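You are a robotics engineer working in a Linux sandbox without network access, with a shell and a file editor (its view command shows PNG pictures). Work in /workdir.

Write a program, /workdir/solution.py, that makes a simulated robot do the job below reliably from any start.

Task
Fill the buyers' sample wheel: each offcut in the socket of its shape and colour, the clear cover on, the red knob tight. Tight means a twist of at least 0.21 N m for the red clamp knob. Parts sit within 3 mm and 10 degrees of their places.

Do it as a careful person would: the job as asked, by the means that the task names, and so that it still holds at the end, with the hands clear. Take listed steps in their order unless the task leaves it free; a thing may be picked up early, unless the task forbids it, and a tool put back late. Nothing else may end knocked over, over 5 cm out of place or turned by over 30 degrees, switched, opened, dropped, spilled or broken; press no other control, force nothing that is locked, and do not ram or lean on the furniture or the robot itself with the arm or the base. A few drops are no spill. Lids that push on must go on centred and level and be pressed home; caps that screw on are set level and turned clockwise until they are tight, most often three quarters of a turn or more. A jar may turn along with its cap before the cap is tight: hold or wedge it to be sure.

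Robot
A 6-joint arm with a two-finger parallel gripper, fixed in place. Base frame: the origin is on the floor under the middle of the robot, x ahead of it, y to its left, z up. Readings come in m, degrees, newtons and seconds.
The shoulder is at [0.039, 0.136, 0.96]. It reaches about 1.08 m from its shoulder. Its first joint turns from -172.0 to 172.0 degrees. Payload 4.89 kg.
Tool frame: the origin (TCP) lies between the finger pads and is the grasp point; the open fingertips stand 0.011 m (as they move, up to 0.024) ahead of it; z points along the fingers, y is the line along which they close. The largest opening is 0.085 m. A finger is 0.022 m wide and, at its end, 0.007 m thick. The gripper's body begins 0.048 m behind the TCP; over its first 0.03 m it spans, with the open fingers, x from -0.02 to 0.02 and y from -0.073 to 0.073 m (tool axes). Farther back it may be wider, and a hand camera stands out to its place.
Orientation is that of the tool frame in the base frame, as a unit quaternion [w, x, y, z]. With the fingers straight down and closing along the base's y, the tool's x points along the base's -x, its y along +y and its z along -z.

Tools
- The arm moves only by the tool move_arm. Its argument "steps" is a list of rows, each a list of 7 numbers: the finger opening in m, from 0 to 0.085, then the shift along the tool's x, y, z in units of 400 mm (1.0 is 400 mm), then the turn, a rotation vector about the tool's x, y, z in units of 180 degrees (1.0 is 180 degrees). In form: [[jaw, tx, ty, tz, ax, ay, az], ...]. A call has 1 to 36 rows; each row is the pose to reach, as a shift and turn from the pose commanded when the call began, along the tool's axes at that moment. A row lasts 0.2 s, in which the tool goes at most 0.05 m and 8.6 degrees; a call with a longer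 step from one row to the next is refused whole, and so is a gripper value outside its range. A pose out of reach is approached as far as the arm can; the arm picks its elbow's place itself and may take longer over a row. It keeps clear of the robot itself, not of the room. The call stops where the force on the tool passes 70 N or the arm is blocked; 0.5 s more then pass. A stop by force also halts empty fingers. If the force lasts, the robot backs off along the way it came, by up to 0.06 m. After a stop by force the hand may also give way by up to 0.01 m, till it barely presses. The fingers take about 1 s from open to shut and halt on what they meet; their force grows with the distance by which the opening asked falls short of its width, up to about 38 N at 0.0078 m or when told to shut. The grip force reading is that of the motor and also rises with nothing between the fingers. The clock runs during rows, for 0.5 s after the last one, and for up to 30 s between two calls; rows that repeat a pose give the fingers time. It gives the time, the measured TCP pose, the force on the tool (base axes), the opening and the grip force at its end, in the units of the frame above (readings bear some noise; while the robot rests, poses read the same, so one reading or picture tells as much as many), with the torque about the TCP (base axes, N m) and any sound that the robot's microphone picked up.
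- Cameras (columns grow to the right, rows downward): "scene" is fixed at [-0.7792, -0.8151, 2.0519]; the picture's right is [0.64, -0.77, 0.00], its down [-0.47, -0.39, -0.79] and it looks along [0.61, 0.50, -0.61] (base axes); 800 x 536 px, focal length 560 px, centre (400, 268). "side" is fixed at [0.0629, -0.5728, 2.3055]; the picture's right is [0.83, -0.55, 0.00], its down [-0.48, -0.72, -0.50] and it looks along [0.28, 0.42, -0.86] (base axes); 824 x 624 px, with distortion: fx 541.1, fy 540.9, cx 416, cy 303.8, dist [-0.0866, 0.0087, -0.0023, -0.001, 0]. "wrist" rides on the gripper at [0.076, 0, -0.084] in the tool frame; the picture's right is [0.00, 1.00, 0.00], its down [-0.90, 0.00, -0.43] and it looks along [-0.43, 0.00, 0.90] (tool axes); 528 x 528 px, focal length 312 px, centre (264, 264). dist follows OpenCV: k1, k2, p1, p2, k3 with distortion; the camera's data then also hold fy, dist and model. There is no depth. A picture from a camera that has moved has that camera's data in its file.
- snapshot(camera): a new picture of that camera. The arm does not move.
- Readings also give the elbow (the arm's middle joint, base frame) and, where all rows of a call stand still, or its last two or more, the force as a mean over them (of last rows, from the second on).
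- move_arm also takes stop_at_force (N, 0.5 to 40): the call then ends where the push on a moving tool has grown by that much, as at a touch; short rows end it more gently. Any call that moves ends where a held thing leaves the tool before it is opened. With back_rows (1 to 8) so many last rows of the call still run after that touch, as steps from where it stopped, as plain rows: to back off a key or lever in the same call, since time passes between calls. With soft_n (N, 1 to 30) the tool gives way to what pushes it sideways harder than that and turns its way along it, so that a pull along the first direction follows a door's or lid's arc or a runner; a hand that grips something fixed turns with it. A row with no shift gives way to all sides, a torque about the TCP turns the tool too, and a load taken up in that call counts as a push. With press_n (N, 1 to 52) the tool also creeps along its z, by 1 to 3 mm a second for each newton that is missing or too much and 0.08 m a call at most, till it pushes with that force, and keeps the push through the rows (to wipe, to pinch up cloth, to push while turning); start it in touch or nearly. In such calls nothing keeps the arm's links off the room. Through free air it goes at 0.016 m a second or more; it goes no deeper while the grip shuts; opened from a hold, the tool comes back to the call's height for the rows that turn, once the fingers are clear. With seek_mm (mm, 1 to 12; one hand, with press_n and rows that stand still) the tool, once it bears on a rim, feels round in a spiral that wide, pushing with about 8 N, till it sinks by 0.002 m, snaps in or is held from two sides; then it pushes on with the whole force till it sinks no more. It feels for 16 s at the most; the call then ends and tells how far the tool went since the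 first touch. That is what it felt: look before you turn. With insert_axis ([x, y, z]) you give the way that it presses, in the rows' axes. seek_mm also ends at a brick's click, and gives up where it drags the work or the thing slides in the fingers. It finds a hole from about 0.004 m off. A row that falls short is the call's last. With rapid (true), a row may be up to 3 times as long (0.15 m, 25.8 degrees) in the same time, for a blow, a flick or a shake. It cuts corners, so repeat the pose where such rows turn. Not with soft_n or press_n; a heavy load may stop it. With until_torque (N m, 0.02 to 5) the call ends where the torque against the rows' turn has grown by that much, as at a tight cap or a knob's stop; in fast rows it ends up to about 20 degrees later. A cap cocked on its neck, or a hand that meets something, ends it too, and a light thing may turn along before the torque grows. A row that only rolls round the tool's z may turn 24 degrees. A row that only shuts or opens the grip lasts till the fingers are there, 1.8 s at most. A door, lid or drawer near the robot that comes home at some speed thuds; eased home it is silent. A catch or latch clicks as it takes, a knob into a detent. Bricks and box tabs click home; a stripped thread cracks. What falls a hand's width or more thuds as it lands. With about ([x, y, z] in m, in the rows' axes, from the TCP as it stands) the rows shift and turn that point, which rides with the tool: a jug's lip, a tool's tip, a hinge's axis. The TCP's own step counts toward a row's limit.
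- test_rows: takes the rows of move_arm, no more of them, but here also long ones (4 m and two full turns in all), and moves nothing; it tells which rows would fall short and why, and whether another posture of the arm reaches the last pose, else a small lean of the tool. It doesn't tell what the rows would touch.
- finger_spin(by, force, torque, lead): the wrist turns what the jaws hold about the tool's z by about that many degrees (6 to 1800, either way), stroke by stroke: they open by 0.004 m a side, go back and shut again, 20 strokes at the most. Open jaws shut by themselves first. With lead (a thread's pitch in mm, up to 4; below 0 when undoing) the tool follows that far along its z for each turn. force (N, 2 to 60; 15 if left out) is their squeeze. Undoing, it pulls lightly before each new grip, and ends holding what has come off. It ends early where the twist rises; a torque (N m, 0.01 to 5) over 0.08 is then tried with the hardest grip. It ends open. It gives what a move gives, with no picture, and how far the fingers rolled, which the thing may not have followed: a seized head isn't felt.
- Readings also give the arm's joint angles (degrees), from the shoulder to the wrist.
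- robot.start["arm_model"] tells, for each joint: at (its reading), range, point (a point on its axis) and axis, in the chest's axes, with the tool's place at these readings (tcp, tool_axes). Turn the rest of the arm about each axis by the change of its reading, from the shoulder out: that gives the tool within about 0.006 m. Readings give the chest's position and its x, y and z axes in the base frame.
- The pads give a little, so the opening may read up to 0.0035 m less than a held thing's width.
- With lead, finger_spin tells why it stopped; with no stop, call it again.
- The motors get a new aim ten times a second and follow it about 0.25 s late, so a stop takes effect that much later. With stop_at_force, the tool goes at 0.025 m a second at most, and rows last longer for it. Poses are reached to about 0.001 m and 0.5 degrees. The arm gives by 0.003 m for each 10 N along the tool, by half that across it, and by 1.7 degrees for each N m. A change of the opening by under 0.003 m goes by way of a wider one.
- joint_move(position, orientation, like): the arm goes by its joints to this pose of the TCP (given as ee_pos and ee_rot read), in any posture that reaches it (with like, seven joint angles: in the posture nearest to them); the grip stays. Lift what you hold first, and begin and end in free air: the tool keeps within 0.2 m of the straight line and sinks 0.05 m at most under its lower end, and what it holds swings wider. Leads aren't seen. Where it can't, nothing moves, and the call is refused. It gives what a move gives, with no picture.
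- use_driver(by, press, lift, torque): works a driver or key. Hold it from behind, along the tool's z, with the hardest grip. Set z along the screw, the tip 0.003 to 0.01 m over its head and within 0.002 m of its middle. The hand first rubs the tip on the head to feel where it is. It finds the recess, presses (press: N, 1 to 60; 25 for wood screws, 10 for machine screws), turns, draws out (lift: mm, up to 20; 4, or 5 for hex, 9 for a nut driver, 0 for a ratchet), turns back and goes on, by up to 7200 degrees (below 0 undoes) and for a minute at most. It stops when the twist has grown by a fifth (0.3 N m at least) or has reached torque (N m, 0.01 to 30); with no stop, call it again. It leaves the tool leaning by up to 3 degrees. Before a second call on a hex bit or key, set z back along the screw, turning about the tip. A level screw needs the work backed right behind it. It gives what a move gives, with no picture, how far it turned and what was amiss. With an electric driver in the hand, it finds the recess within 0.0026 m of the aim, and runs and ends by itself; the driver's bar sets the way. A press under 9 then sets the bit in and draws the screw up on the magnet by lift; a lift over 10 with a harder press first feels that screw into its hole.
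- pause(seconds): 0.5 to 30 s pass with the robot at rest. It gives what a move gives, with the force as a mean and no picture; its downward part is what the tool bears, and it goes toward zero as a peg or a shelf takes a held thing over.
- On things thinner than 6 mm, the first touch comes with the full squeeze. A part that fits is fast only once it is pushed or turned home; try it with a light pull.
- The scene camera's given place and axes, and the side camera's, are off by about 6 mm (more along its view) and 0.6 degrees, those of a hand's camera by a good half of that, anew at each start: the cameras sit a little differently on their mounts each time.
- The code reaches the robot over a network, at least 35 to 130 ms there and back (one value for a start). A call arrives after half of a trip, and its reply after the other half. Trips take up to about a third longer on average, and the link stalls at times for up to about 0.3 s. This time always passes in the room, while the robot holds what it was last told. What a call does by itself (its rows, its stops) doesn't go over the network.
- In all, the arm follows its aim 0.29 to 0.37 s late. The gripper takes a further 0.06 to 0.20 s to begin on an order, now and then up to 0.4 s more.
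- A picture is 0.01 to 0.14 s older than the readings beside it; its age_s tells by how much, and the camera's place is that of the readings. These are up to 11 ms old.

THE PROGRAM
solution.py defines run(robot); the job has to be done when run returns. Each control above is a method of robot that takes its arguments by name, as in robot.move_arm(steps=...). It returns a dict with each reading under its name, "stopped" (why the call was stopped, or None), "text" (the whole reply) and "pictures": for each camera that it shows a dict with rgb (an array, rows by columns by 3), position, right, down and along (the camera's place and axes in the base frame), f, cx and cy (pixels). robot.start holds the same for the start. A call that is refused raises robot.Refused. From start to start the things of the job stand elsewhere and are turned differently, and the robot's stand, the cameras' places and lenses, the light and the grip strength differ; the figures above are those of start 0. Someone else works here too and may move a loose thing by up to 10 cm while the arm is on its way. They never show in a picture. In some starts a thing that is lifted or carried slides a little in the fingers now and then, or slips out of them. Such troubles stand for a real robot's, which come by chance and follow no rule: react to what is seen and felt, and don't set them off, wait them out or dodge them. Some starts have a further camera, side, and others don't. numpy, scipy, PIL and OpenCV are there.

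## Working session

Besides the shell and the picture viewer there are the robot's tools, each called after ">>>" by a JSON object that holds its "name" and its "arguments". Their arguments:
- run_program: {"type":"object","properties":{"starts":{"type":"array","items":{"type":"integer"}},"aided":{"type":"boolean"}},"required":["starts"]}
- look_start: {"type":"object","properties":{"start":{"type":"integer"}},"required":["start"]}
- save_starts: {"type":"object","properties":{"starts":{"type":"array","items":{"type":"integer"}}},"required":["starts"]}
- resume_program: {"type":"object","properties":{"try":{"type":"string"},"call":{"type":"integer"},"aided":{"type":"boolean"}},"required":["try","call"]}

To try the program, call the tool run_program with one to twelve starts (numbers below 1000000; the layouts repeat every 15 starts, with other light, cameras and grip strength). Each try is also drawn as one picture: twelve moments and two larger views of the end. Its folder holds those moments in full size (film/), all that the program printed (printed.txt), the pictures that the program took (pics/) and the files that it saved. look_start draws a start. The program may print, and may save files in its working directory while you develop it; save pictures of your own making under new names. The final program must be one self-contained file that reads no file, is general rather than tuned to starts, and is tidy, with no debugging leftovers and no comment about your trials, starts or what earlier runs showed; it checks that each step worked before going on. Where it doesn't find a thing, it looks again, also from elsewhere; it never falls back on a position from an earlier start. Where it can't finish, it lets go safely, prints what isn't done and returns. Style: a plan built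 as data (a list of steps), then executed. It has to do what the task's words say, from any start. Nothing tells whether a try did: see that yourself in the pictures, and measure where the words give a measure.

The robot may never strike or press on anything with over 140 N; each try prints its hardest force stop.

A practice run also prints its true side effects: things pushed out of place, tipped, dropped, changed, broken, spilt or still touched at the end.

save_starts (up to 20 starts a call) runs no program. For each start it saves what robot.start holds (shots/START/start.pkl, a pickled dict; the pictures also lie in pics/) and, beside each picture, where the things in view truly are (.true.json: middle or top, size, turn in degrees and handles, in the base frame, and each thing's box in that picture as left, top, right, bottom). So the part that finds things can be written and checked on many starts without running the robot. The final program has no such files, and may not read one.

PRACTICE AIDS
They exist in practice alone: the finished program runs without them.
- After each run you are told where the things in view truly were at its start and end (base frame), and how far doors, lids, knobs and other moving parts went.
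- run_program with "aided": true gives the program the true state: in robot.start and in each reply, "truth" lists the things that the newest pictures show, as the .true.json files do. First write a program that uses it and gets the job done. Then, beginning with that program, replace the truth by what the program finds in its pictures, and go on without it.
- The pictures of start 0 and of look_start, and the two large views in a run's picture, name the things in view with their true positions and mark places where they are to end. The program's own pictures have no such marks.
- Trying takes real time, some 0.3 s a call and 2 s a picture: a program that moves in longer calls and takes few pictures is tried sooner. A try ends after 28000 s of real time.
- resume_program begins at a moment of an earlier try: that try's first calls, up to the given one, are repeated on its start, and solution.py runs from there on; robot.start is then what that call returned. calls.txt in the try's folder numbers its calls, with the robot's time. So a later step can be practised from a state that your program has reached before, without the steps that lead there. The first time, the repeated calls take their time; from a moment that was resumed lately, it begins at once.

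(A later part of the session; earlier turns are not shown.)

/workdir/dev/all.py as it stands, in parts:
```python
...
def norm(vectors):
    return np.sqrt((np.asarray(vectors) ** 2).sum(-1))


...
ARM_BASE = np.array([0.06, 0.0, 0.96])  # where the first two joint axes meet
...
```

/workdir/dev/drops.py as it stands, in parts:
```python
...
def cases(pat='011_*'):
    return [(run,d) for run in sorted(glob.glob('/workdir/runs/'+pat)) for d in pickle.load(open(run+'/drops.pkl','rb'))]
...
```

```bash
cd /workdir && cat dev/parts/60_room.py
```

```text
# ---------------------------------------------------------------------------- room to move

class Obstacles:
    """Convex prisms, each given as (pose, outline, height), on top of the bench."""

    def __init__(self, prisms):
        prisms = [(shift(z=BENCH - 1), rectangle(9, 9), 1), *prisms]
        self.frames = np.array([inverse(pose)[:3] for pose, _, _ in prisms])
        self.heights = np.array([[height] for _, _, height in prisms])
        walls = []
        for _, outline, _ in prisms:
            normals = unit(np.roll(outline, -1, 0) - outline)[:, ::-1] * [1, -1]
            walls.append(np.resize(np.c_[normals, -(normals * outline).sum(1)], (24, 3)))
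        self.walls = np.array(walls)

    def clearance(self, spheres):
        """The smallest gap between any of the spheres and an obstacle."""
        local = self.frames[..., :3] @ spheres[:, :3].T + self.frames[..., 3:]
        beside = (self.walls[..., :2] @ local[:, :2] + self.walls[..., 2:]).max(1)
        beyond = np.maximum(-local[:, 2], local[:, 2] - self.heights)
        return (np.hypot(np.maximum(beside, 0), np.maximum(beyond, 0)) - spheres[:, 3]).min()

    def room(self, tool, carried):
        """The clearance of the arm and of the spheres that ride on the tool; negative out of reach."""
        if not reachable(tool):
            return -1.0
        return self.clearance(np.vstack([placed(tool, carried), arm_spheres(tool)]))


def part_spheres(part):
    spheres = [np.c_[round_outline(part.outline * 0.85, z, 0.006)[0]] for z in np.linspace(0.002, part.height, 4)]
    spheres += [round_outline(circle(radius, 36), 0.002, 0.007)[0] for radius in np.arange(part.flange, 0.02, -0.01)]
    centres = np.vstack(spheres)
    return np.c_[centres, np.full(len(centres), 0.002)]


def route(start, goal, carried, obstacles, step):
    """The lowest and most direct way that keeps clear; it may rise, and draw in to turn the hand."""
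    def aside(tool, rise, pull):
        outward = (tool[:3, 3] - ARM_BASE) * [1, 1, 0]
        return shift(*unit(outward) * -np.clip(norm(outward) - 0.5, 0, pull)) @ shift(z=rise) @ tool

    least = min(0.012, *(0.8 * max(obstacles.room(end, carried), 0.0005) for end in (start, goal)))
    detours = [(rise, pull) for rise in (0, 0.02, 0.05, 0.1, 0.2) for pull in (0, 0.05, 0.12, 0.25)]
    for rise, pull in sorted(detours, key=lambda detour: 2 * detour[0] + detour[1]):
        level = max(start[2, 3], goal[2, 3]) + rise
        for rises in ([(0, 0)] if rise == 0 else []) + [(level - start[2, 3], level - goal[2, 3])]:
            stops = [start, aside(start, rises[0], pull), aside(goal, rises[1], pull), goal]
            legs = [leg for leg in zip(stops, stops[1:]) if not np.allclose(*leg)]
            if all(obstacles.room(pose, carried) >= least for leg in legs for pose in between(*leg, 0.01)):
                return [pose for leg in legs for pose in between(*leg, step)]
    raise Trouble("there is no clear way for the arm")


# ---------------------------------------------------------------------------- grips

LEANS = (0, 10, -10, 20, -20, 28, 36, 44)   # about the closing line; positive lifts the camera
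PLAY = 0.011                                # opening beyond a part's width
LIFT = 0.055                                # takes a part over those that stand about


@dataclass
class Grip:
    in_hand: np.ndarray                     # the part in the tool frame
    width: float
    cost: float

    def tool(self, pose):
        return pose @ inverse(self.in_hand)


def grips_on(part):
    """The ways to hold an upright part, best first; a part's symmetry adds none."""
    for lean in LEANS:
        for rank, bearing in enumerate(part.grips):
            for flip in (0, 180) if part.symmetry % 2 else (0,):
                outline = apply(turn(z=-bearing - flip), at_height(part.outline, 0))
                low, high = outline.min(0), outline.max(0)
                width, edge = high[1] - low[1], 0.011 * lean / 60
                tip = part.bare + (0.011 - abs(edge)) * abs(np.sin(np.radians(lean)))
                tool = (turn(z=bearing + flip) @ shift(*(low + high)[:2] / 2, tip) @ DOWN @ turn(y=lean)
                        @ shift(edge, 0, -fingertips_ahead(width)))
                yield Grip(inverse(tool), width, max(lean, -1.5 * lean) + 12 * rank)


def alike(part, pose):
    """The poses that a part's symmetry makes equal to this one."""
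    return [pose @ turn(z=angle) for angle in np.arange(0, 360, 360 / (part.symmetry or 24))]


def hovering(tool):
    return shift(z=0.045) @ tool @ shift(z=-0.035)


def best_of(poses, grip, obstacles, above):
    """Of several poses of a part, the one at which the hand has most ease, as (cost, pose)."""
    hand = hand_spheres(grip.width + PLAY)
    options = [(np.inf, None)]
    for pose in poses:
        tool = grip.tool(pose)
        if all(obstacles.room(on_way, hand) > 0.0015 for on_way in (tool, *above(tool))):
            room, joints = obstacles.room(shift(z=0.005) @ tool, hand), wrist_chain(tool)[0]
            strain = abs(joints[5]) / 40 + max(0, 30 - joints[2]) / 2
            options.append((4000 * max(0, 0.007 - room) + strain, pose))
    return min(options, key=lambda option: option[0])


def plan_move(part, pose, goals, rise, obstacles):
    """The best grip that takes a part from its pose down onto one of the goals: grip, pose, goal."""
    best = np.inf, None
    for grip in grips_on(part):
        if grip.cost < best[0]:
            pick_cost, pick = best_of(alike(part, pose), grip, obstacles,
                                      lambda tool: [shift(z=LIFT) @ tool, hovering(tool)])
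            if grip.cost + pick_cost < best[0]:
                goal_cost, goal = best_of(goals, grip, obstacles, lambda tool: [shift(z=rise) @ tool])
                if (cost := grip.cost + pick_cost + goal_cost) < best[0]:
                    best = cost, (grip, pick, goal)
    return best[1]


class Bench:
    """What is known of the things on the bench."""

    def __init__(self):
        self.wheel, self.trays, self.leaflets, self.bare_spots = None, [], [], []
        self.loose, self.last_known = {}, {}    # part: pose
        self.fitted = {}                        # part: pose in the wheel's frame

    def obstacles(self, without=None):
        prisms = [(self.wheel, circle(WHEEL_RADIUS, 24), WHEEL_TOP), (self.wheel, circle(0.085, 24), COLLAR_TOP),
                  (self.wheel, circle(0.009, 8), SHOULDER_TOP), (self.wheel, circle(0.0045, 8), STUD_TOP)
                  ] if self.wheel is not None else []
        for tray in self.trays:
            prisms.append((tray, rectangle(*TRAY_SIZE), TRAY_FLOOR))
            for bearing in range(0, 360, 90):
                depth, width = TRAY_SIZE[::-1] if bearing % 180 else TRAY_SIZE
                prisms.append((tray @ turn(z=bearing) @ shift(depth / 2 - 0.002), rectangle(0.014, width), TRAY_RIM))
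        gable = np.array([[-LEAFLET_DEPTH / 2 - 0.004, 0], [LEAFLET_DEPTH / 2, 0], [0, LEAFLET_HEIGHT + 0.015]])
        for leaflet in self.leaflets:
            prisms.append((leaflet @ shift(y=LEAFLET_WIDTH / 2 + 0.01) @ turn(x=90), gable, LEAFLET_WIDTH + 0.02))
        poses = self.loose | {part: self.wheel @ pose for part, pose in self.fitted.items()}
        for part, pose in poses.items():
            if part is not without:
                prisms.append((pose, part.outline, part.height))
                if part.flange:
                    prisms.append((pose, circle(part.flange, 24), 0.004))
        return Obstacles(prisms)

    def is_free(self, xy):
        """Which places are taken by neither the wheel nor the leaflet."""
        free = norm(xy - self.wheel[:2, 3]) > WHEEL_RADIUS
        for leaflet in self.leaflets:
            local = (xy - leaflet[:2, 3]) @ leaflet[:2, :2]
            free &= (local[..., 0] < -LEAFLET_DEPTH / 2) | (np.abs(local[..., 1]) > LEAFLET_WIDTH / 2)
        return free
```

```bash
cd /workdir && cat dev/parts/70_job.py
```

```text
# ---------------------------------------------------------------------------- the job

def leaning_out(bearing, lean, spin):
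    return turn(z=bearing) @ turn(y=-lean) @ turn(z=spin) @ DOWN


def overview(radius, bearing, height, lean, spin):
    """The tool pose that puts the camera at a radius, bearing and height from the arm's base."""
    axes = leaning_out(bearing, lean, spin)
    camera = apply(shift(*ARM_BASE[:2]) @ turn(z=bearing), [radius, 0, height])
    return shift(*camera - (axes @ NOMINAL_CAMERA)[:3, 3]) @ axes


SURVEYS = [
    [overview(0.47, bearing, 1.13, 0, 0) for bearing in (-52, -31, -10, 11)]
    + [overview(0.82, bearing, 1.14, 27, -172) for bearing in (11, -10, -31, -52)],
    [overview(0.76, bearing, 1.17, 32, -172) for bearing in (-62, -41, -20, 1, 22)]
    + [overview(0.42, bearing, 1.12, 0, 0) for bearing in (26, 2, -21, -42, -64)]]
SEEN, SURELY_SEEN = 0.6, 0.8                # merits of a sighting


def around(pose, reach):
    return pose[:2, 3] + np.array([[-reach], [reach]])


def nearest_alike(part, pose, model):
    """The pose, turned by the part's symmetry to agree best with a model pose."""
    off = heading(pose[:3, 0]) - heading(model[:3, 0])
    return pose @ turn(z=(wrap(off, 360 / part.symmetry) if part.symmetry else 0) - off)


def stayed(now, before, distance):
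    return apart(now, before) < distance and abs(rotation_vector(inverse(before) @ now)[2]) < 12


class Job:
    """The skills that the plan is made of. Each checks its result and raises Trouble if it is amiss."""

    def __init__(self, robot):
        self.arm, self.bench = Arm(robot), Bench()
        self.held, self.grip = None, None

    # ---- moving

    def carried(self):
        hand = hand_spheres(max(self.arm.jaw, self.arm.opening))
        return np.vstack([hand, placed(self.grip.in_hand, part_spheres(self.held))]) if self.held else hand

    def check_hold(self):
        if self.held and self.arm.opening < self.grip.width - 0.006:
            part, self.held = self.held, None
            self.bench.last_known[part] = self.arm.tool @ self.grip.in_hand
            raise Slipped(f"the {part.name} left the fingers")

    def go(self, poses):
        stopped = self.arm.follow(poses)
        if stopped and self.held:
            self.arm.follow([self.arm.tool] * 3)
        self.check_hold()
        if stopped:
            raise Trouble(f"the arm was {stopped}")

    def travel(self, goal):
        step = 0.025 if self.held else 0.045
        self.go(route(self.arm.tool, goal, self.carried(), self.bench.obstacles(), step))

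    def slide(self, goal):
        self.go(between(self.arm.tool, goal, 0.02))

    def lower(self, goal, force=6):
        """Go down gently; returns whether something was touched."""
        touched = self.arm.line(goal, 0.005, stop_at_force=force)
        self.check_hold()
        return bool(touched)

    def rise(self, height):
        heights = [h for h in np.linspace(height, 0, 6) if reachable(shift(z=h) @ self.arm.tool, 3)]
        self.slide(shift(z=max(heights, default=0)) @ self.arm.tool)

    # ---- looking

    def look_at(self, point, distance, spins):
        """Views of a point with the hand spun in several ways, each leaning no more than it must."""
        views, obstacles = [], self.bench.obstacles()
        for spin in spins:
            for lean in range(12 if abs(spin) > 135 else 0, 45, 8):
                axes = leaning_out(heading(point - ARM_BASE), lean, spin)
                tool = shift(*point - apply(axes @ NOMINAL_CAMERA, [0, -0.13 * distance, distance])) @ axes
                if obstacles.room(tool, self.carried()) > 0.02:
                    self.travel(tool)
                    views.append(self.arm.snapshot())
                    break
        return views

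    def look_at_wheel(self, spins):
        return self.look_at(apply(self.bench.wheel, [0, 0, WHEEL_TOP]), 0.26, spins)

    def survey(self, poses):
        self.arm.jaw = OPEN
        views = []
        for pose in poses:
            self.travel(pose)
            views.append(self.arm.snapshot())
        return views

    def note_parts(self, views, corners, wanted=()):
        """Update the places of the loose parts from views; returns the parts that were seen."""
        bench = self.bench
        parts = [part for part in PARTS if part not in bench.fitted and part is not self.held]
        seen = []
        for part, (pose, merit) in sightings(views, parts, corners, bench.trays, bench.is_free).items():
            expected = part in wanted or (part in bench.loose and apart(pose, bench.loose[part]) < 0.01)
            if merit > (SEEN if expected else SURELY_SEEN):
                bench.loose[part] = bench.last_known[part] = pose
                seen.append(part)
        return seen

    def map_bench(self):
        """Find the wheel, calibrate the camera on it, and find the rest."""
        bench, views = self.bench, []
        for poses in SURVEYS:
            views += self.survey(poses)
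            wheels, bench.trays, bench.leaflets, bench.bare_spots = find_furnishings(views)
            if bench.leaflets and any(self.calibrate(wheel) for wheel in wheels):
                _, bench.trays, bench.leaflets, bench.bare_spots = find_furnishings(views)
                self.note_parts(views, WORK_AREA, PARTS)
                return
        raise Trouble("the wheel or the leaflet behind it was not found")

    def calibrate(self, wheel):
        self.bench.wheel = wheel
        views = self.look_at_wheel((-165, -90, 0, 90))
        mount, wheel, support = fit_mount(views, wheel, self.arm.mount)
        if len(views) < 3 or support < 0.75:
            return False
        self.arm.mount, self.bench.wheel = mount, wheel
        return True

    def find_again(self, part):
        """Look for a part round its last known place, then all over the bench."""
        self.bench.loose.pop(part, None)
        self.arm.jaw = OPEN
        if part in self.bench.last_known:
            last = self.bench.last_known[part]
            views = self.look_at(np.r_[last[:2, 3], BENCH], 0.33, (-165, -60, 60))
            if views and part in self.note_parts(views, around(last, 0.2), [part]):
                return
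        for poses in SURVEYS[::-1]:
            if part in self.note_parts(self.survey(poses), WORK_AREA, [part]):
                return
        raise Trouble(f"the {part.name} was not found")

    def refit_wheel(self, view):
        wheel, support = fit_wheel([view], self.bench.wheel)
        if support > 0.45:
            self.bench.wheel = wheel
        return support > 0.45

    # ---- picking up and putting down

    def approach(self, part, grip, pose):
        """Bring the open fingers round a part; returns its pose, or None if it is no longer there."""
        self.arm.jaw = grip.width + PLAY
        for stop in (hovering, lambda tool: shift(z=0.042) @ tool):
            self.travel(stop(grip.tool(pose)))
            if part not in self.note_parts([self.arm.snapshot()], around(pose, 0.12), [part]):
                self.find_again(part)
                return None
            pose, before = nearest_alike(part, self.bench.loose[part], pose), pose
            if not stayed(pose, before, 0.007):
                return None
        self.slide(shift(z=0.04) @ grip.tool(pose))
        if not self.lower(grip.tool(pose), 4):
            now, support = fit_standing([self.arm.snapshot()], part, pose, (4, 2, 1.5))
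            if support > 0.35 and stayed(now, pose, 0.004):
                self.slide(grip.tool(now))
                return now
        self.rise(LIFT)
        return None

    def pick(self, part, choose):
        """Grip a part and lift it; choose(pose) gives grip, pose and goal. Returns the goal."""
        for _ in range(6):
            if part not in self.bench.loose:
                self.find_again(part)
            grip, pose, goal = choose(self.bench.loose[part])
            if (pose := self.approach(part, grip, pose)) is None:
                continue
            self.arm.set_jaw(0)
            if -0.004 < self.arm.opening - grip.width < 0.002:
                view = self.arm.snapshot()
                offset = (inverse(self.arm.tool) @ pose)[:3, 3] - grip.in_hand[:3, 3]
                in_hand, _ = fit_held(view, part, shift(offset[0], 0, offset[2]) @ grip.in_hand,
                                      [0.0007, 0.0003, 0.0003, 0.3, 3 if part.symmetry else 0.01], (3, 2, 1.5))
                self.held, self.grip = part, replace(grip, in_hand=in_hand)
                del self.bench.loose[part]
                self.rise(LIFT)
                return goal
            self.arm.set_jaw(grip.width + PLAY)
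            self.rise(LIFT)
        raise Trouble(f"the {part.name} could not be gripped")

    def refit_held(self, view):
        in_hand, support = fit_held(view, self.held, self.grip.in_hand,
                                    [0.0003, 0.0001, 0.0003, 0.3, 0.5 if self.held.symmetry else 0.01], (3, 2, 1.5))
        self.grip.in_hand = in_hand

    def let_go(self):
        part, self.held = self.held, None
        self.bench.last_known[part] = self.arm.tool @ self.grip.in_hand
        self.arm.set_jaw(self.grip.width + 0.008)
        self.rise(LIFT)

    def set_down(self, pose):
        part = self.held
        self.travel(self.grip.tool(shift(z=LIFT) @ pose))
        self.refit_held(self.arm.snapshot())
        self.slide(self.grip.tool(shift(z=0.012) @ pose))
        self.lower(self.grip.tool(shift(z=-0.012) @ pose), 3)
        self.bench.loose[part] = pose
        self.let_go()

    def free_places(self, part, near):
        """Poses on the bare bench, in easy reach and with room all round, the nearest first."""
        spots = self.bench.bare_spots
        spots = spots[np.abs(norm(spots - ARM_BASE[:2]) - 0.63) < 0.15]
        obstacles = self.bench.obstacles(without=part)
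        for spot in spots[np.argsort(norm(spots - near[:2, 3]))]:
            ring = round_outline(circle(0.04 + part.flange, 12), BENCH + 0.021, 0.01)[0] + [*spot, 0]
            if obstacles.clearance(np.c_[ring, np.full(len(ring), 0.02)]) > 0:
                yield [shift(*spot, BENCH) @ turn(z=yaw) for yaw in range(0, 360, 15)]

    def insert(self, goal, rim):
        """Lower the held part onto its goal in the wheel's frame, feeling for the hole at the rim."""
        def tool_at(height):
            return self.grip.tool(self.bench.wheel @ shift(z=height - goal[2, 3]) @ goal)

        def short_by():
            return (self.arm.tool @ self.grip.in_hand)[2, 3] - BENCH - goal[2, 3]

        self.travel(tool_at(max(goal[2, 3] + LIFT, rim + 0.015)))
        for height in (rim + 0.004, rim + 0.003):
            view = self.arm.snapshot()
            self.refit_held(view)
            self.refit_wheel(view)
            self.slide(tool_at(height))
        for _ in range(3):
            self.lower(shift(z=-short_by() - 0.004) @ self.arm.tool)
            if short_by() < 0.0025:
                return
            self.arm.call("move_arm", steps=[[0.0] * 7] * 5, press_n=10, seek_mm=4,
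                          insert_axis=list(map(float, -self.arm.tool[2, :3])))
            self.check_hold()
            if short_by() < 0.0025:
                return
        gap = short_by()
        self.rise(LIFT)
        raise Trouble(f"the {self.held.name} stopped {gap * 1000:.0f} mm short of its seat")

    def is_seated(self, views, part):
        """Whether the part's upper end is seen where it is when the part is home."""
        hidden = COLLAR_TOP - WHEEL_TOP if part in OFFCUTS else 0
        home = self.bench.wheel @ self.bench.fitted[part] @ shift(z=hidden)
        pose, support = fit_standing(views, replace(part, height=part.height - hidden), home, (4, 3, 2, 1.5),
                                     (0.0005, 0.0005, 0.003))
        return support > 0.4 and norm(pose[:3, 3] - home[:3, 3]) < 0.003

    # ---- the steps

    def fit(self, part, seat, rim):
        """Bring a part from the bench to its place on the wheel, by way of a new grip if need be."""
        bench, place = self.bench, shift(z=seat - part.seat) @ socket_frame(part)
        direct = []

        def choose(pose):
            obstacles = bench.obstacles(without=part)
            move = plan_move(part, pose, alike(part, bench.wheel @ place), max(LIFT, rim + 0.015 - seat), obstacles)
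            direct[:] = [move is not None]
            for _, goals in zip(range(5), bench and self.free_places(part, pose)):
                move = move or plan_move(part, pose, goals, LIFT, obstacles)
            if move is None:
                raise Trouble(f"there is no room to grip the {part.name}")
            return move

        for _ in range(3):
            goal = self.pick(part, choose)
            if direct[0]:
                goal = inverse(bench.wheel) @ goal
                self.insert(goal, rim)
                self.let_go()
                bench.fitted[part] = goal
                if not self.is_seated([self.arm.snapshot()], part):
                    if not self.is_seated(self.look_at_wheel((-165, 0)), part):
                        del bench.fitted[part]
                        raise Trouble(f"the {part.name} is not seen in its place")
                return
            self.set_down(goal)
        raise Trouble(f"no grip takes the {part.name} to its place")

    def tighten(self):
        """Screw the knob down from straight above until the twist tells that it is tight."""
        bench, grip = self.bench, next(grips_on(replace(KNOB, bare=0.005)))
        _, pose = best_of(alike(KNOB, bench.wheel @ bench.fitted[KNOB]), grip, bench.obstacles(without=KNOB),
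                          lambda tool: [shift(z=0.025) @ tool])
        if pose is None:
            raise Trouble("the knob cannot be reached from above")
        self.arm.jaw = grip.width + PLAY
        self.travel(shift(z=0.025) @ grip.tool(pose))
        self.arm.snapshot()
        if self.lower(grip.tool(pose), 4):
            raise Trouble("the fingers met something on the way to the knob")
        self.arm.snapshot()
        self.slide(grip.tool(pose))
        for _ in range(8):
            stopped = self.arm.call("finger_spin", by=720, force=20, torque=TIGHTEN_TO, lead=THREAD_PITCH_MM)
            if stopped:
                break
        self.rise(0.04)
        if "torque asked for" not in (stopped or ""):
            raise Trouble(f"the knob did not get tight: {stopped or 'it kept turning'}")
        bench.fitted[KNOB] = socket_frame(KNOB)
        if not self.is_seated([self.arm.snapshot()], KNOB):
            raise Trouble("the knob is tight but not down on the cover")

    def withdraw(self):
        self.arm.jaw = OPEN
        self.travel(overview(0.47, -10, 1.13, 0, 0))

    def recover(self):
        """Get the hand empty and into free air, whatever went before."""
        if self.held:
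            part, now = self.held, self.arm.tool @ self.grip.in_hand
            obstacles = self.bench.obstacles()
            for goals in self.free_places(part, now):
                _, goal = best_of(goals, self.grip, obstacles, lambda tool: [shift(z=LIFT) @ tool])
                if goal is not None:
                    return self.set_down(goal)
        self.rise(np.clip(BENCH + 0.12 - self.arm.tool[2, 3], 0, 0.1))


# ---------------------------------------------------------------------------- the plan

@dataclass
class Step:
    stage: int                              # a stage begins only when those before it are done
    goal: str
    skill: object
    arguments: tuple = ()


PLAN = [
    Step(0, "the wheel and the parts found", Job.map_bench),
    *(Step(1, f"the {part.name} in its socket", Job.fit, (part, part.seat, COLLAR_TOP)) for part in OFFCUTS),
    Step(2, "the clear cover on", Job.fit, (COVER, COVER.seat, STUD_TOP)),
    Step(3, "the red knob on the stud", Job.fit, (KNOB, THREAD_START, STUD_TOP)),
    Step(4, "the red knob tight", Job.tighten)]
ATTEMPTS, ROUNDS = 3, 2


def carry_out(job, step):
    for _ in range(ATTEMPTS):
        try:
            step.skill(job, *step.arguments)
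            return True
        except Trouble as trouble:
            print(f"{step.goal}: {trouble}")
            job.recover()
    return False


def run(robot):
    job, left = Job(robot), list(PLAN)
    try:
        for stage in sorted({step.stage for step in PLAN}):
            for step in [step for step in PLAN if step.stage == stage] * ROUNDS:
                if step in left and carry_out(job, step):
                    left.remove(step)
            if left and left[0].stage == stage:
                break
        job.withdraw()
    except Trouble as trouble:
        print(f"stopping: {trouble}")
    print("not done: " + "; ".join(step.goal for step in left) if left else "done: the wheel is filled and clamped")
```

```bash
cd /workdir && cat dev/devrun.py dev/lib.py dev/drops.py dev/exp_drop.py dev/show.py mont.py; ls runs | tail -30
```

```text
# ======== dev wrapper
import pickle as _pk, time as _tm, traceback as _tb
_trace=open('trace.txt','w',buffering=1)
np.set_printoptions(precision=1,suppress=True,linewidth=220)
def _P(*a): print(*a,file=_trace)
def _fmt(P): return '%s rv%s'%(P[:3,3]*1e3,rotation_vector(P))
class _Log:
    def __init__(s,robot): s._r=robot; s.log=[('start',{},s.strip(robot.start))]; s.start=robot.start; s.Refused=robot.Refused; s.truth={}; s.npic=0
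    def strip(s,r):
        r=dict(r); r['pictures']={c:{k:v for k,v in p.items() if k!='rgb'} for c,p in r.get('pictures',{}).items()}; return r
    def __getattr__(s,n):
        def f(**k):
            r=getattr(s._r,n)(**k); s.log.append((n,k,s.strip(r)))
            for t in r.get('truth',[]): s.truth[t['name']]=t
            if n!='snapshot':
                extra=[l for l in r['text'].split('\n') if l.split(':')[0] not in('time','ee_pos','ee_rot','ft_force','ft_torque','grip_width','finger_force','joint angles','elbow','chest position','chest axes',"joints allow a turn about the tool's z of")]
                _P('  #%d'%(len(s.log)-1),n,len(k.get('steps',[])),{a:b for a,b in k.items() if a not in('steps','insert_axis')} or '','t',r['time'],r['ee_pos'],'F',r['ft_force'],'w',r['grip_width'],r['finger_force'],' / '.join(extra))
            else: _P('  #%d'%(len(s.log)-1),'snapshot')
            return r
        return f
def _wrap(owner,name,show):
    f=owner[name] if isinstance(owner,dict) else getattr(owner,name)
    def g(*a,**k):
        r=f(*a,**k); t=show(r,*a,**k)
        if t: _P(name,t)
        return r
    owner.__setitem__(name,g) if isinstance(owner,dict) else setattr(owner,name,g)
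def _truth(part):
    t=[t for n,t in _robot.truth.items() if n.startswith(part.name)]
    return '' if not t else 'TRUE %s yaw %s tilt %s'%(t[0]['centre'],t[0]['yaw'],t[0]['tilt'])
def _mid(part,P): o=part.outline; return '%s yaw %.1f tilt %.1f'%(apply(P,[*(o.max(0)+o.min(0))/2,part.height/2])*1e3,heading(P[:3,0]),tilt(P))
_G=globals()
_wrap(_G,'sightings',lambda r,*a,**k:' '.join('%s %.2f %s'%(p.name[:8],m,(P[:2,3]*1e3).round()) for p,(P,m) in r.items() if m>0.45))
_wrap(_G,'fit_held',lambda r,v,part,ih,*a,**k:'sup %.2f d %s %s %s'%(r[1],_fmt(inverse(ih)@r[0]),_mid(part,v.tool@r[0]),_truth(part)))
_wrap(_G,'fit_wheel',lambda r,v,w,*a,**k:'sup %.2f d %s'%(r[1],_fmt(inverse(w)@r[0])))
_wrap(_G,'fit_mount',lambda r,*a,**k:'sup %.2f mount %s wheel %s'%(r[2],_fmt(r[0]),_fmt(r[1])))
_wrap(_G,'fit_standing',lambda r,v,part,P,reaches,*a,**k:reaches[0]!=3 and 'sup %.2f d %s %s %s'%(r[1],(r[0]-P)[:3,3]*1e3,_mid(part,r[0]),_truth(part)))
_wrap(_G,'plan_move',lambda r,part,*a,**k:part.name+(' cost %.0f'%r[0].cost if r else ' NONE'))
_run=run
def run(robot):
    global _robot
    _robot=_Log(robot); t=_tm.process_time()
    def _print(*a): _P('PRINT',*a); __import__('builtins').print(*a)
    _G['print']=lambda *a,file=None: __import__('builtins').print(*a,file=file) if file else _print(*a)
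    try: _run(_robot)
    except Exception: _tb.print_exc(); _tb.print_exc(file=_trace)
    finally: _pk.dump(_robot.log,open('log.pkl','wb')); print('cpu %.0f calls %d'%(_tm.process_time()-t,len(_robot.log)))
import glob,sys,time
sys.path.insert(0,'/workdir'); sys.path.insert(0,'/workdir/dev')
exec(compile(''.join(open(f).read() for f in sorted(glob.glob('/workdir/dev/parts/*.py'))),'/workdir/dev/all.py','exec'))
open('/workdir/dev/all.py','w').write(''.join(open(f).read() for f in sorted(glob.glob('/workdir/dev/parts/*.py'))))
from data import *
from mont import mont
np.set_printoptions(precision=2,suppress=True,linewidth=200)
class FakeRobot:
    def snapshot(s,camera): return {'pictures':{'wrist':s.pic}}
def views_of(run,mount=None,only=None):
    T,P=read(run); r=FakeRobot(); r.start=P[0][2]; a=Arm(r); V=[]
    if mount is not None: a.mount=mount
    for tag,pic,last,truth in P:
        if only and not tag.startswith(only): continue
        a.read(last); r.pic=pic; v=a.snapshot(); v.tag=tag; v.raw=pic['rgb']; v.truth={KEY.get(t['name'],t['name']):t for t in truth or []}; V.append(v)
    return T,V,a
def short(p): return {'clear cover':'cover','red clamp knob':'knob'}.get(p.name) or KEY[p.name]
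def true_pose(p,t):
    o=p.outline; mid=(o.max(0)+o.min(0))/2
    return shift(*t['centre'][:2],t['foot_top_z'][0])@turn(z=t['yaw'])@shift(-mid[0],-mid[1])
from lib import *
from show import pic_files
BY={p.name:p for p in PARTS}
def load_views(run,calls,mount,cache={}):
    if run not in cache: cache.clear(); cache[run]=pic_files(run)
    F,L=cache[run]; r=FakeRobot(); r.start=L[0][2]; a=Arm(r); a.mount=mount; V=[]
    for c in list(F)[:8]+list(calls):
        a.read([e[2] for e in L[:c] if 'ee_pos' in e[2]][-1]); r.pic=dict(L[c][2]['pictures']['wrist'],rgb=cv2.imread(F[c])[...,::-1])
        v=a.snapshot(); v.raw=r.pic['rgb']; v.truth={t['name']:t for t in L[c][2].get('truth',[])}; V.append(v)
    return V[8:]
def cases(pat='011_*'):
    return [(run,d) for run in sorted(glob.glob('/workdir/runs/'+pat)) for d in pickle.load(open(run+'/drops.pkl','rb'))]
def load(run,d):
    b=Bench(); b.wheel,b.trays,b.leaflets,b.bare_spots=d['wheel'],d['trays'],d['leaflets'],d['spots']
    b.loose={BY[n]:P for n,P in d['loose'].items()}; b.fitted={BY[n]:P for n,P in d['fitted'].items()}
    return BY[d['part']],b,load_views(run,d['calls'],d['mount'])
def crop(v,c,half=50,sc=1.5,p=None,P=None):
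    c=v.project(np.array([c]))[0]
    im=cv2.resize(cv2.getRectSubPix(v.raw[...,::-1].copy(),(2*half+1,2*half+1),tuple(map(float,np.clip(c,0,527)))),None,fx=sc,fy=sc,interpolation=cv2.INTER_CUBIC)
    if P is not None:
        pts,_=part_edges(p,(inverse(P)@v.camera)[:3,3])
        for q in (v.project(apply(P,pts))-np.clip(c,0,527)+half+0.5)*sc-0.5: cv2.circle(im,tuple(np.round(q).astype(int)),1,(255,0,255),-1)
    return im
if __name__=='__main__':
    ims=[];lab=[]
    for k,(run,d) in enumerate(cases()):
        p,b,V=load(run,d); c=d['truth']['centre']
        v=max(V,key=lambda v:v.shows(v.project(c+block([-.02,.02],[-.02,.02],[0]))).sum())
        ims.append(crop(v,c,55,1.6)); lab.append('%d %s %d'%(k,short(p)[:4],d['truth']['tilt']))
    mont(ims,9,'/workdir/v/a.png',1,lab)

def _run(robot):
    rng=np.random.default_rng(int(robot.start['ft_force'][0]*10+robot.start['ee_pos'][0]*1e4+robot.start['pictures']['wrist']['f']*100))
    job=Job(robot); job.map_bench(); b=job.bench; D=[]
    n=rng.integers(2,7); order=list(rng.permutation(9))
    for k in order[:n]:
        p=OFFCUTS[k]
        try: job.fit(p,p.seat,COLLAR_TOP)
        except Trouble as e: print(e); job.held=None; job.arm.follow([job.arm.tool]*8); job.rise(0.04)
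    for j,p in enumerate([OFFCUTS[k] for k in order[n:]]+[KNOB]):
      try:
        choose=lambda pose: plan_move(p,pose,alike(p,b.wheel@socket_frame(p)),LIFT,b.obstacles(p)) or plan_move(p,pose,next(job.free_places(p,pose)),LIFT,b.obstacles(p))
        goal=job.pick(p,choose)
        end=job.grip.tool(shift(z=LIFT)@goal) if p is not KNOB else job.grip.tool(shift(z=0.03)@goal)
        poses=route(job.arm.tool,end,job.carried(),b.obstacles(),0.025)
        m=len(poses) if j==0 else max(1,len(poses)-rng.integers(0,4)) if j==1 else rng.integers(1,max(2,len(poses)-3))
        job.go(poses[:m]); last=job.arm.tool@job.grip.in_hand
        job.held=None; job.arm.jaw=OPEN; job.arm.follow([shift(*rng.normal(0,0.006,2))@job.arm.tool]*3)
        c0=len(robot.log); job.rise(0.02)
        job.look_at(np.r_[last[:2,3],BENCH+0.015],0.26,(-165,-90,0,90))
        D.append(dict(part=p.name,last=last,calls=[i for i in range(c0,len(robot.log)) if robot.log[i][0]=='snapshot'],mount=job.arm.mount,wheel=b.wheel,trays=b.trays,leaflets=b.leaflets,spots=b.bare_spots,
            loose={q.name:P for q,P in b.loose.items()},fitted={q.name:P for q,P in b.fitted.items()},truth=[t for nme,t in robot.truth.items() if nme.startswith(p.name)][0]))
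        t=D[-1]['truth']; print(p.name[:8],t['centre'],'tilt',t['tilt'],'d %.0f'%(1e3*norm(np.array(t['centre'][:2])-last[:2,3])),'r %.0f'%(1e3*norm(np.array(t['centre'][:2])-b.wheel[:2,3])))
      except Trouble as e: print(e); job.held=None; job.arm.follow([job.arm.tool]*8); job.rise(0.04)
    _pk.dump(D,open('drops.pkl','wb'))
import sys,glob,cv2,pickle
sys.path.insert(0,'/workdir')
from mont import mont
def pic_files(run):
    L=pickle.load(open(run+'/log.pkl','rb')); calls=[i for i,e in enumerate(L) if e[0]=='snapshot']
    fs=sorted(glob.glob(run+'/pics/*wrist.png'),key=lambda f:int(f.split('/')[-1].split('_')[0]))
    return dict(zip(calls,fs[len(fs)-len(calls):])),L
if __name__=='__main__':
    F,L=pic_files('/workdir/runs/'+sys.argv[1]); ks=list(map(int,sys.argv[3:]))
    mont([cv2.imread(F[k]) for k in ks],min(len(ks),int(3.1/float(sys.argv[2]))),'/workdir/v/a.png',float(sys.argv[2]),ks)
import sys,cv2,numpy as np,glob
def mont(ims,cols,out,scale=1,labels=None):
    h=max(i.shape[0] for i in ims); w=max(i.shape[1] for i in ims)
    T=[]
    for k,i in enumerate(ims):
        c=np.zeros((h,w,3),np.uint8); c[:i.shape[0],:i.shape[1]]=i if i.ndim==3 else i[...,None]
        if scale!=1: c=cv2.resize(c,None,fx=scale,fy=scale,interpolation=cv2.INTER_CUBIC if scale>1 else cv2.INTER_AREA)
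        if labels: cv2.putText(c,str(labels[k]),(3,14),0,0.45,(0,255,255),1)
        T.append(c)
    while len(T)%cols: T.append(np.zeros_like(T[0]))
    cv2.imwrite(out,np.vstack([np.hstack(T[r:r+cols]) for r in range(0,len(T),cols)]))
if __name__=='__main__':
    out,cols,scale=sys.argv[1],int(sys.argv[2]),float(sys.argv[3])
    fs=sys.argv[4:]
    mont([cv2.imread(f) for f in fs],cols,out,scale,[f.split('/')[-1] for f in fs])
007_start16
007_start17
007_start18
007_start19
007_start20
007_start21
007_start22
008_start23
008_start24
008_start25
008_start26
008_start27
008_start28
008_start29
009_start30
010_start31
010_start32
010_start33
010_start34
010_start35
010_start36
010_start37
011_start38
011_start39
011_start40
011_start41
011_start42
011_start43
011_start44
011_start45
```

```bash
cd /workdir/dev && python drops.py && python - <<'E'
from drops import *
for k,(run,d) in enumerate(cases()):
    t=d['truth']; c=np.array(t['centre']); 
    print(k,run[-2:],d['part'][:12].ljust(12),'z %.0f'%(1e3*(c[2]-.74)),'tilt %.0f'%t['tilt'],'d %.0f'%(1e3*norm(c[:2]-d['last'][:2,3])),'r %.0f'%(1e3*norm(c[:2]-d['wheel'][:2,3])),'R %.2f'%norm(c[:2]-ARM_BASE[:2]),'h0 %.0f'%(1e3*(d['last'][2,3]-.74)))
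print(t)
E
```

```text
0 38 cast iron pe z 22 tilt 90 d 74 r 28 R 0.90 h0 66
1 38 zinc triangl z 32 tilt 0 d 1 r 97 R 0.83 h0 63
2 38 rusty steel  z 13 tilt 90 d 43 r 157 R 0.86 h0 61
3 38 brass hexago z 11 tilt 90 d 62 r 163 R 0.79 h0 64
4 38 red clamp kn z 17 tilt 19 d 24 r 219 R 0.89 h0 86
5 39 lead half ro z 19 tilt 90 d 54 r 102 R 0.88 h0 67
6 39 copper round z 23 tilt 90 d 78 r 27 R 0.80 h0 64
7 39 zinc triangl z 14 tilt 65 d 45 r 118 R 0.78 h0 62
8 39 cast iron pe z 10 tilt 90 d 42 r 131 R 0.75 h0 61
9 39 rusty steel  z 11 tilt 90 d 35 r 216 R 0.68 h0 64
10 39 brass hexago z 11 tilt 90 d 92 r 173 R 0.68 h0 65
11 39 red clamp kn z 9 tilt 0 d 73 r 171 R 0.81 h0 107
12 40 brass hexago z 11 tilt 90 d 99 r 149 R 0.80 h0 66
13 40 cast iron pe z 24 tilt 90 d 70 r 99 R 0.64 h0 65
14 40 rusty steel  z 24 tilt 0 d 1 r 326 R 0.66 h0 59
15 40 copper round z 11 tilt 90 d 188 r 262 R 0.48 h0 60
16 40 nylon rod    z 8 tilt 90 d 45 r 155 R 0.76 h0 87
17 40 lead half ro z 11 tilt 90 d 33 r 321 R 0.61 h0 59
18 40 aluminium sq z 20 tilt 0 d 1 r 142 R 0.70 h0 63
19 40 red clamp kn z 9 tilt 0 d 226 r 222 R 0.52 h0 92
20 41 brass hexago z 37 tilt 90 d 11 r 63 R 0.90 h0 68
21 41 aluminium sq z 10 tilt 90 d 89 r 147 R 0.79 h0 66
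22 41 bakelite ova z 20 tilt 90 d 44 r 25 R 0.86 h0 116
23 41 zinc triangl z 16 tilt 77 d 23 r 196 R 0.74 h0 63
24 41 rusty steel  z 13 tilt 90 d 41 r 437 R 0.87 h0 68
25 41 red clamp kn z 21 tilt 0 d 3 r 100 R 0.80 h0 108
26 42 cast iron pe z 32 tilt 180 d 30 r 36 R 0.89 h0 68
27 42 bakelite ova z 15 tilt 113 d 19 r 117 R 0.78 h0 65
28 42 rusty steel  z 24 tilt 0 d 3 r 333 R 0.70 h0 59
29 42 red clamp kn z 9 tilt 0 d 77 r 160 R 0.97 h0 127
30 43 rusty steel  z 7 tilt 90 d 113 r 132 R 0.72 h0 68
31 43 brass hexago z 11 tilt 90 d 38 r 137 R 0.59 h0 67
32 43 bakelite ova z 24 tilt 0 d 6 r 310 R 0.60 h0 61
33 43 red clamp kn z 9 tilt 0 d 15 r 128 R 0.68 h0 105
34 44 cast iron pe z 10 tilt 90 d 75 r 128 R 0.65 h0 64
35 44 brass hexago z 23 tilt 90 d 46 r 21 R 0.60 h0 67
36 44 rusty steel  z 20 tilt 0 d 8 r 151 R 0.73 h0 61
37 44 red clamp kn z 16 tilt 149 d 36 r 422 R 0.97 h0 59
38 45 zinc triangl z 32 tilt 180 d 46 r 31 R 0.85 h0 66
39 45 brass hexago z 11 tilt 90 d 127 r 174 R 0.72 h0 64
40 45 rusty steel  z 7 tilt 90 d 54 r 143 R 0.92 h0 62
41 45 nylon rod    z 8 tilt 90 d 24 r 118 R 0.84 h0 62
42 45 lead half ro z 11 tilt 90 d 30 r 313 R 0.73 h0 60
43 45 red clamp kn z 9 tilt 0 d 9 r 243 R 0.79 h0 90
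{'name': 'red clamp knob', 'centre': [0.679, -0.497, 0.749], 'size': [0.032, 0.032, 0.018], 'yaw': -51.0, 'tilt': 0, 'foot_top_z': [0.74, 0.758]}
```

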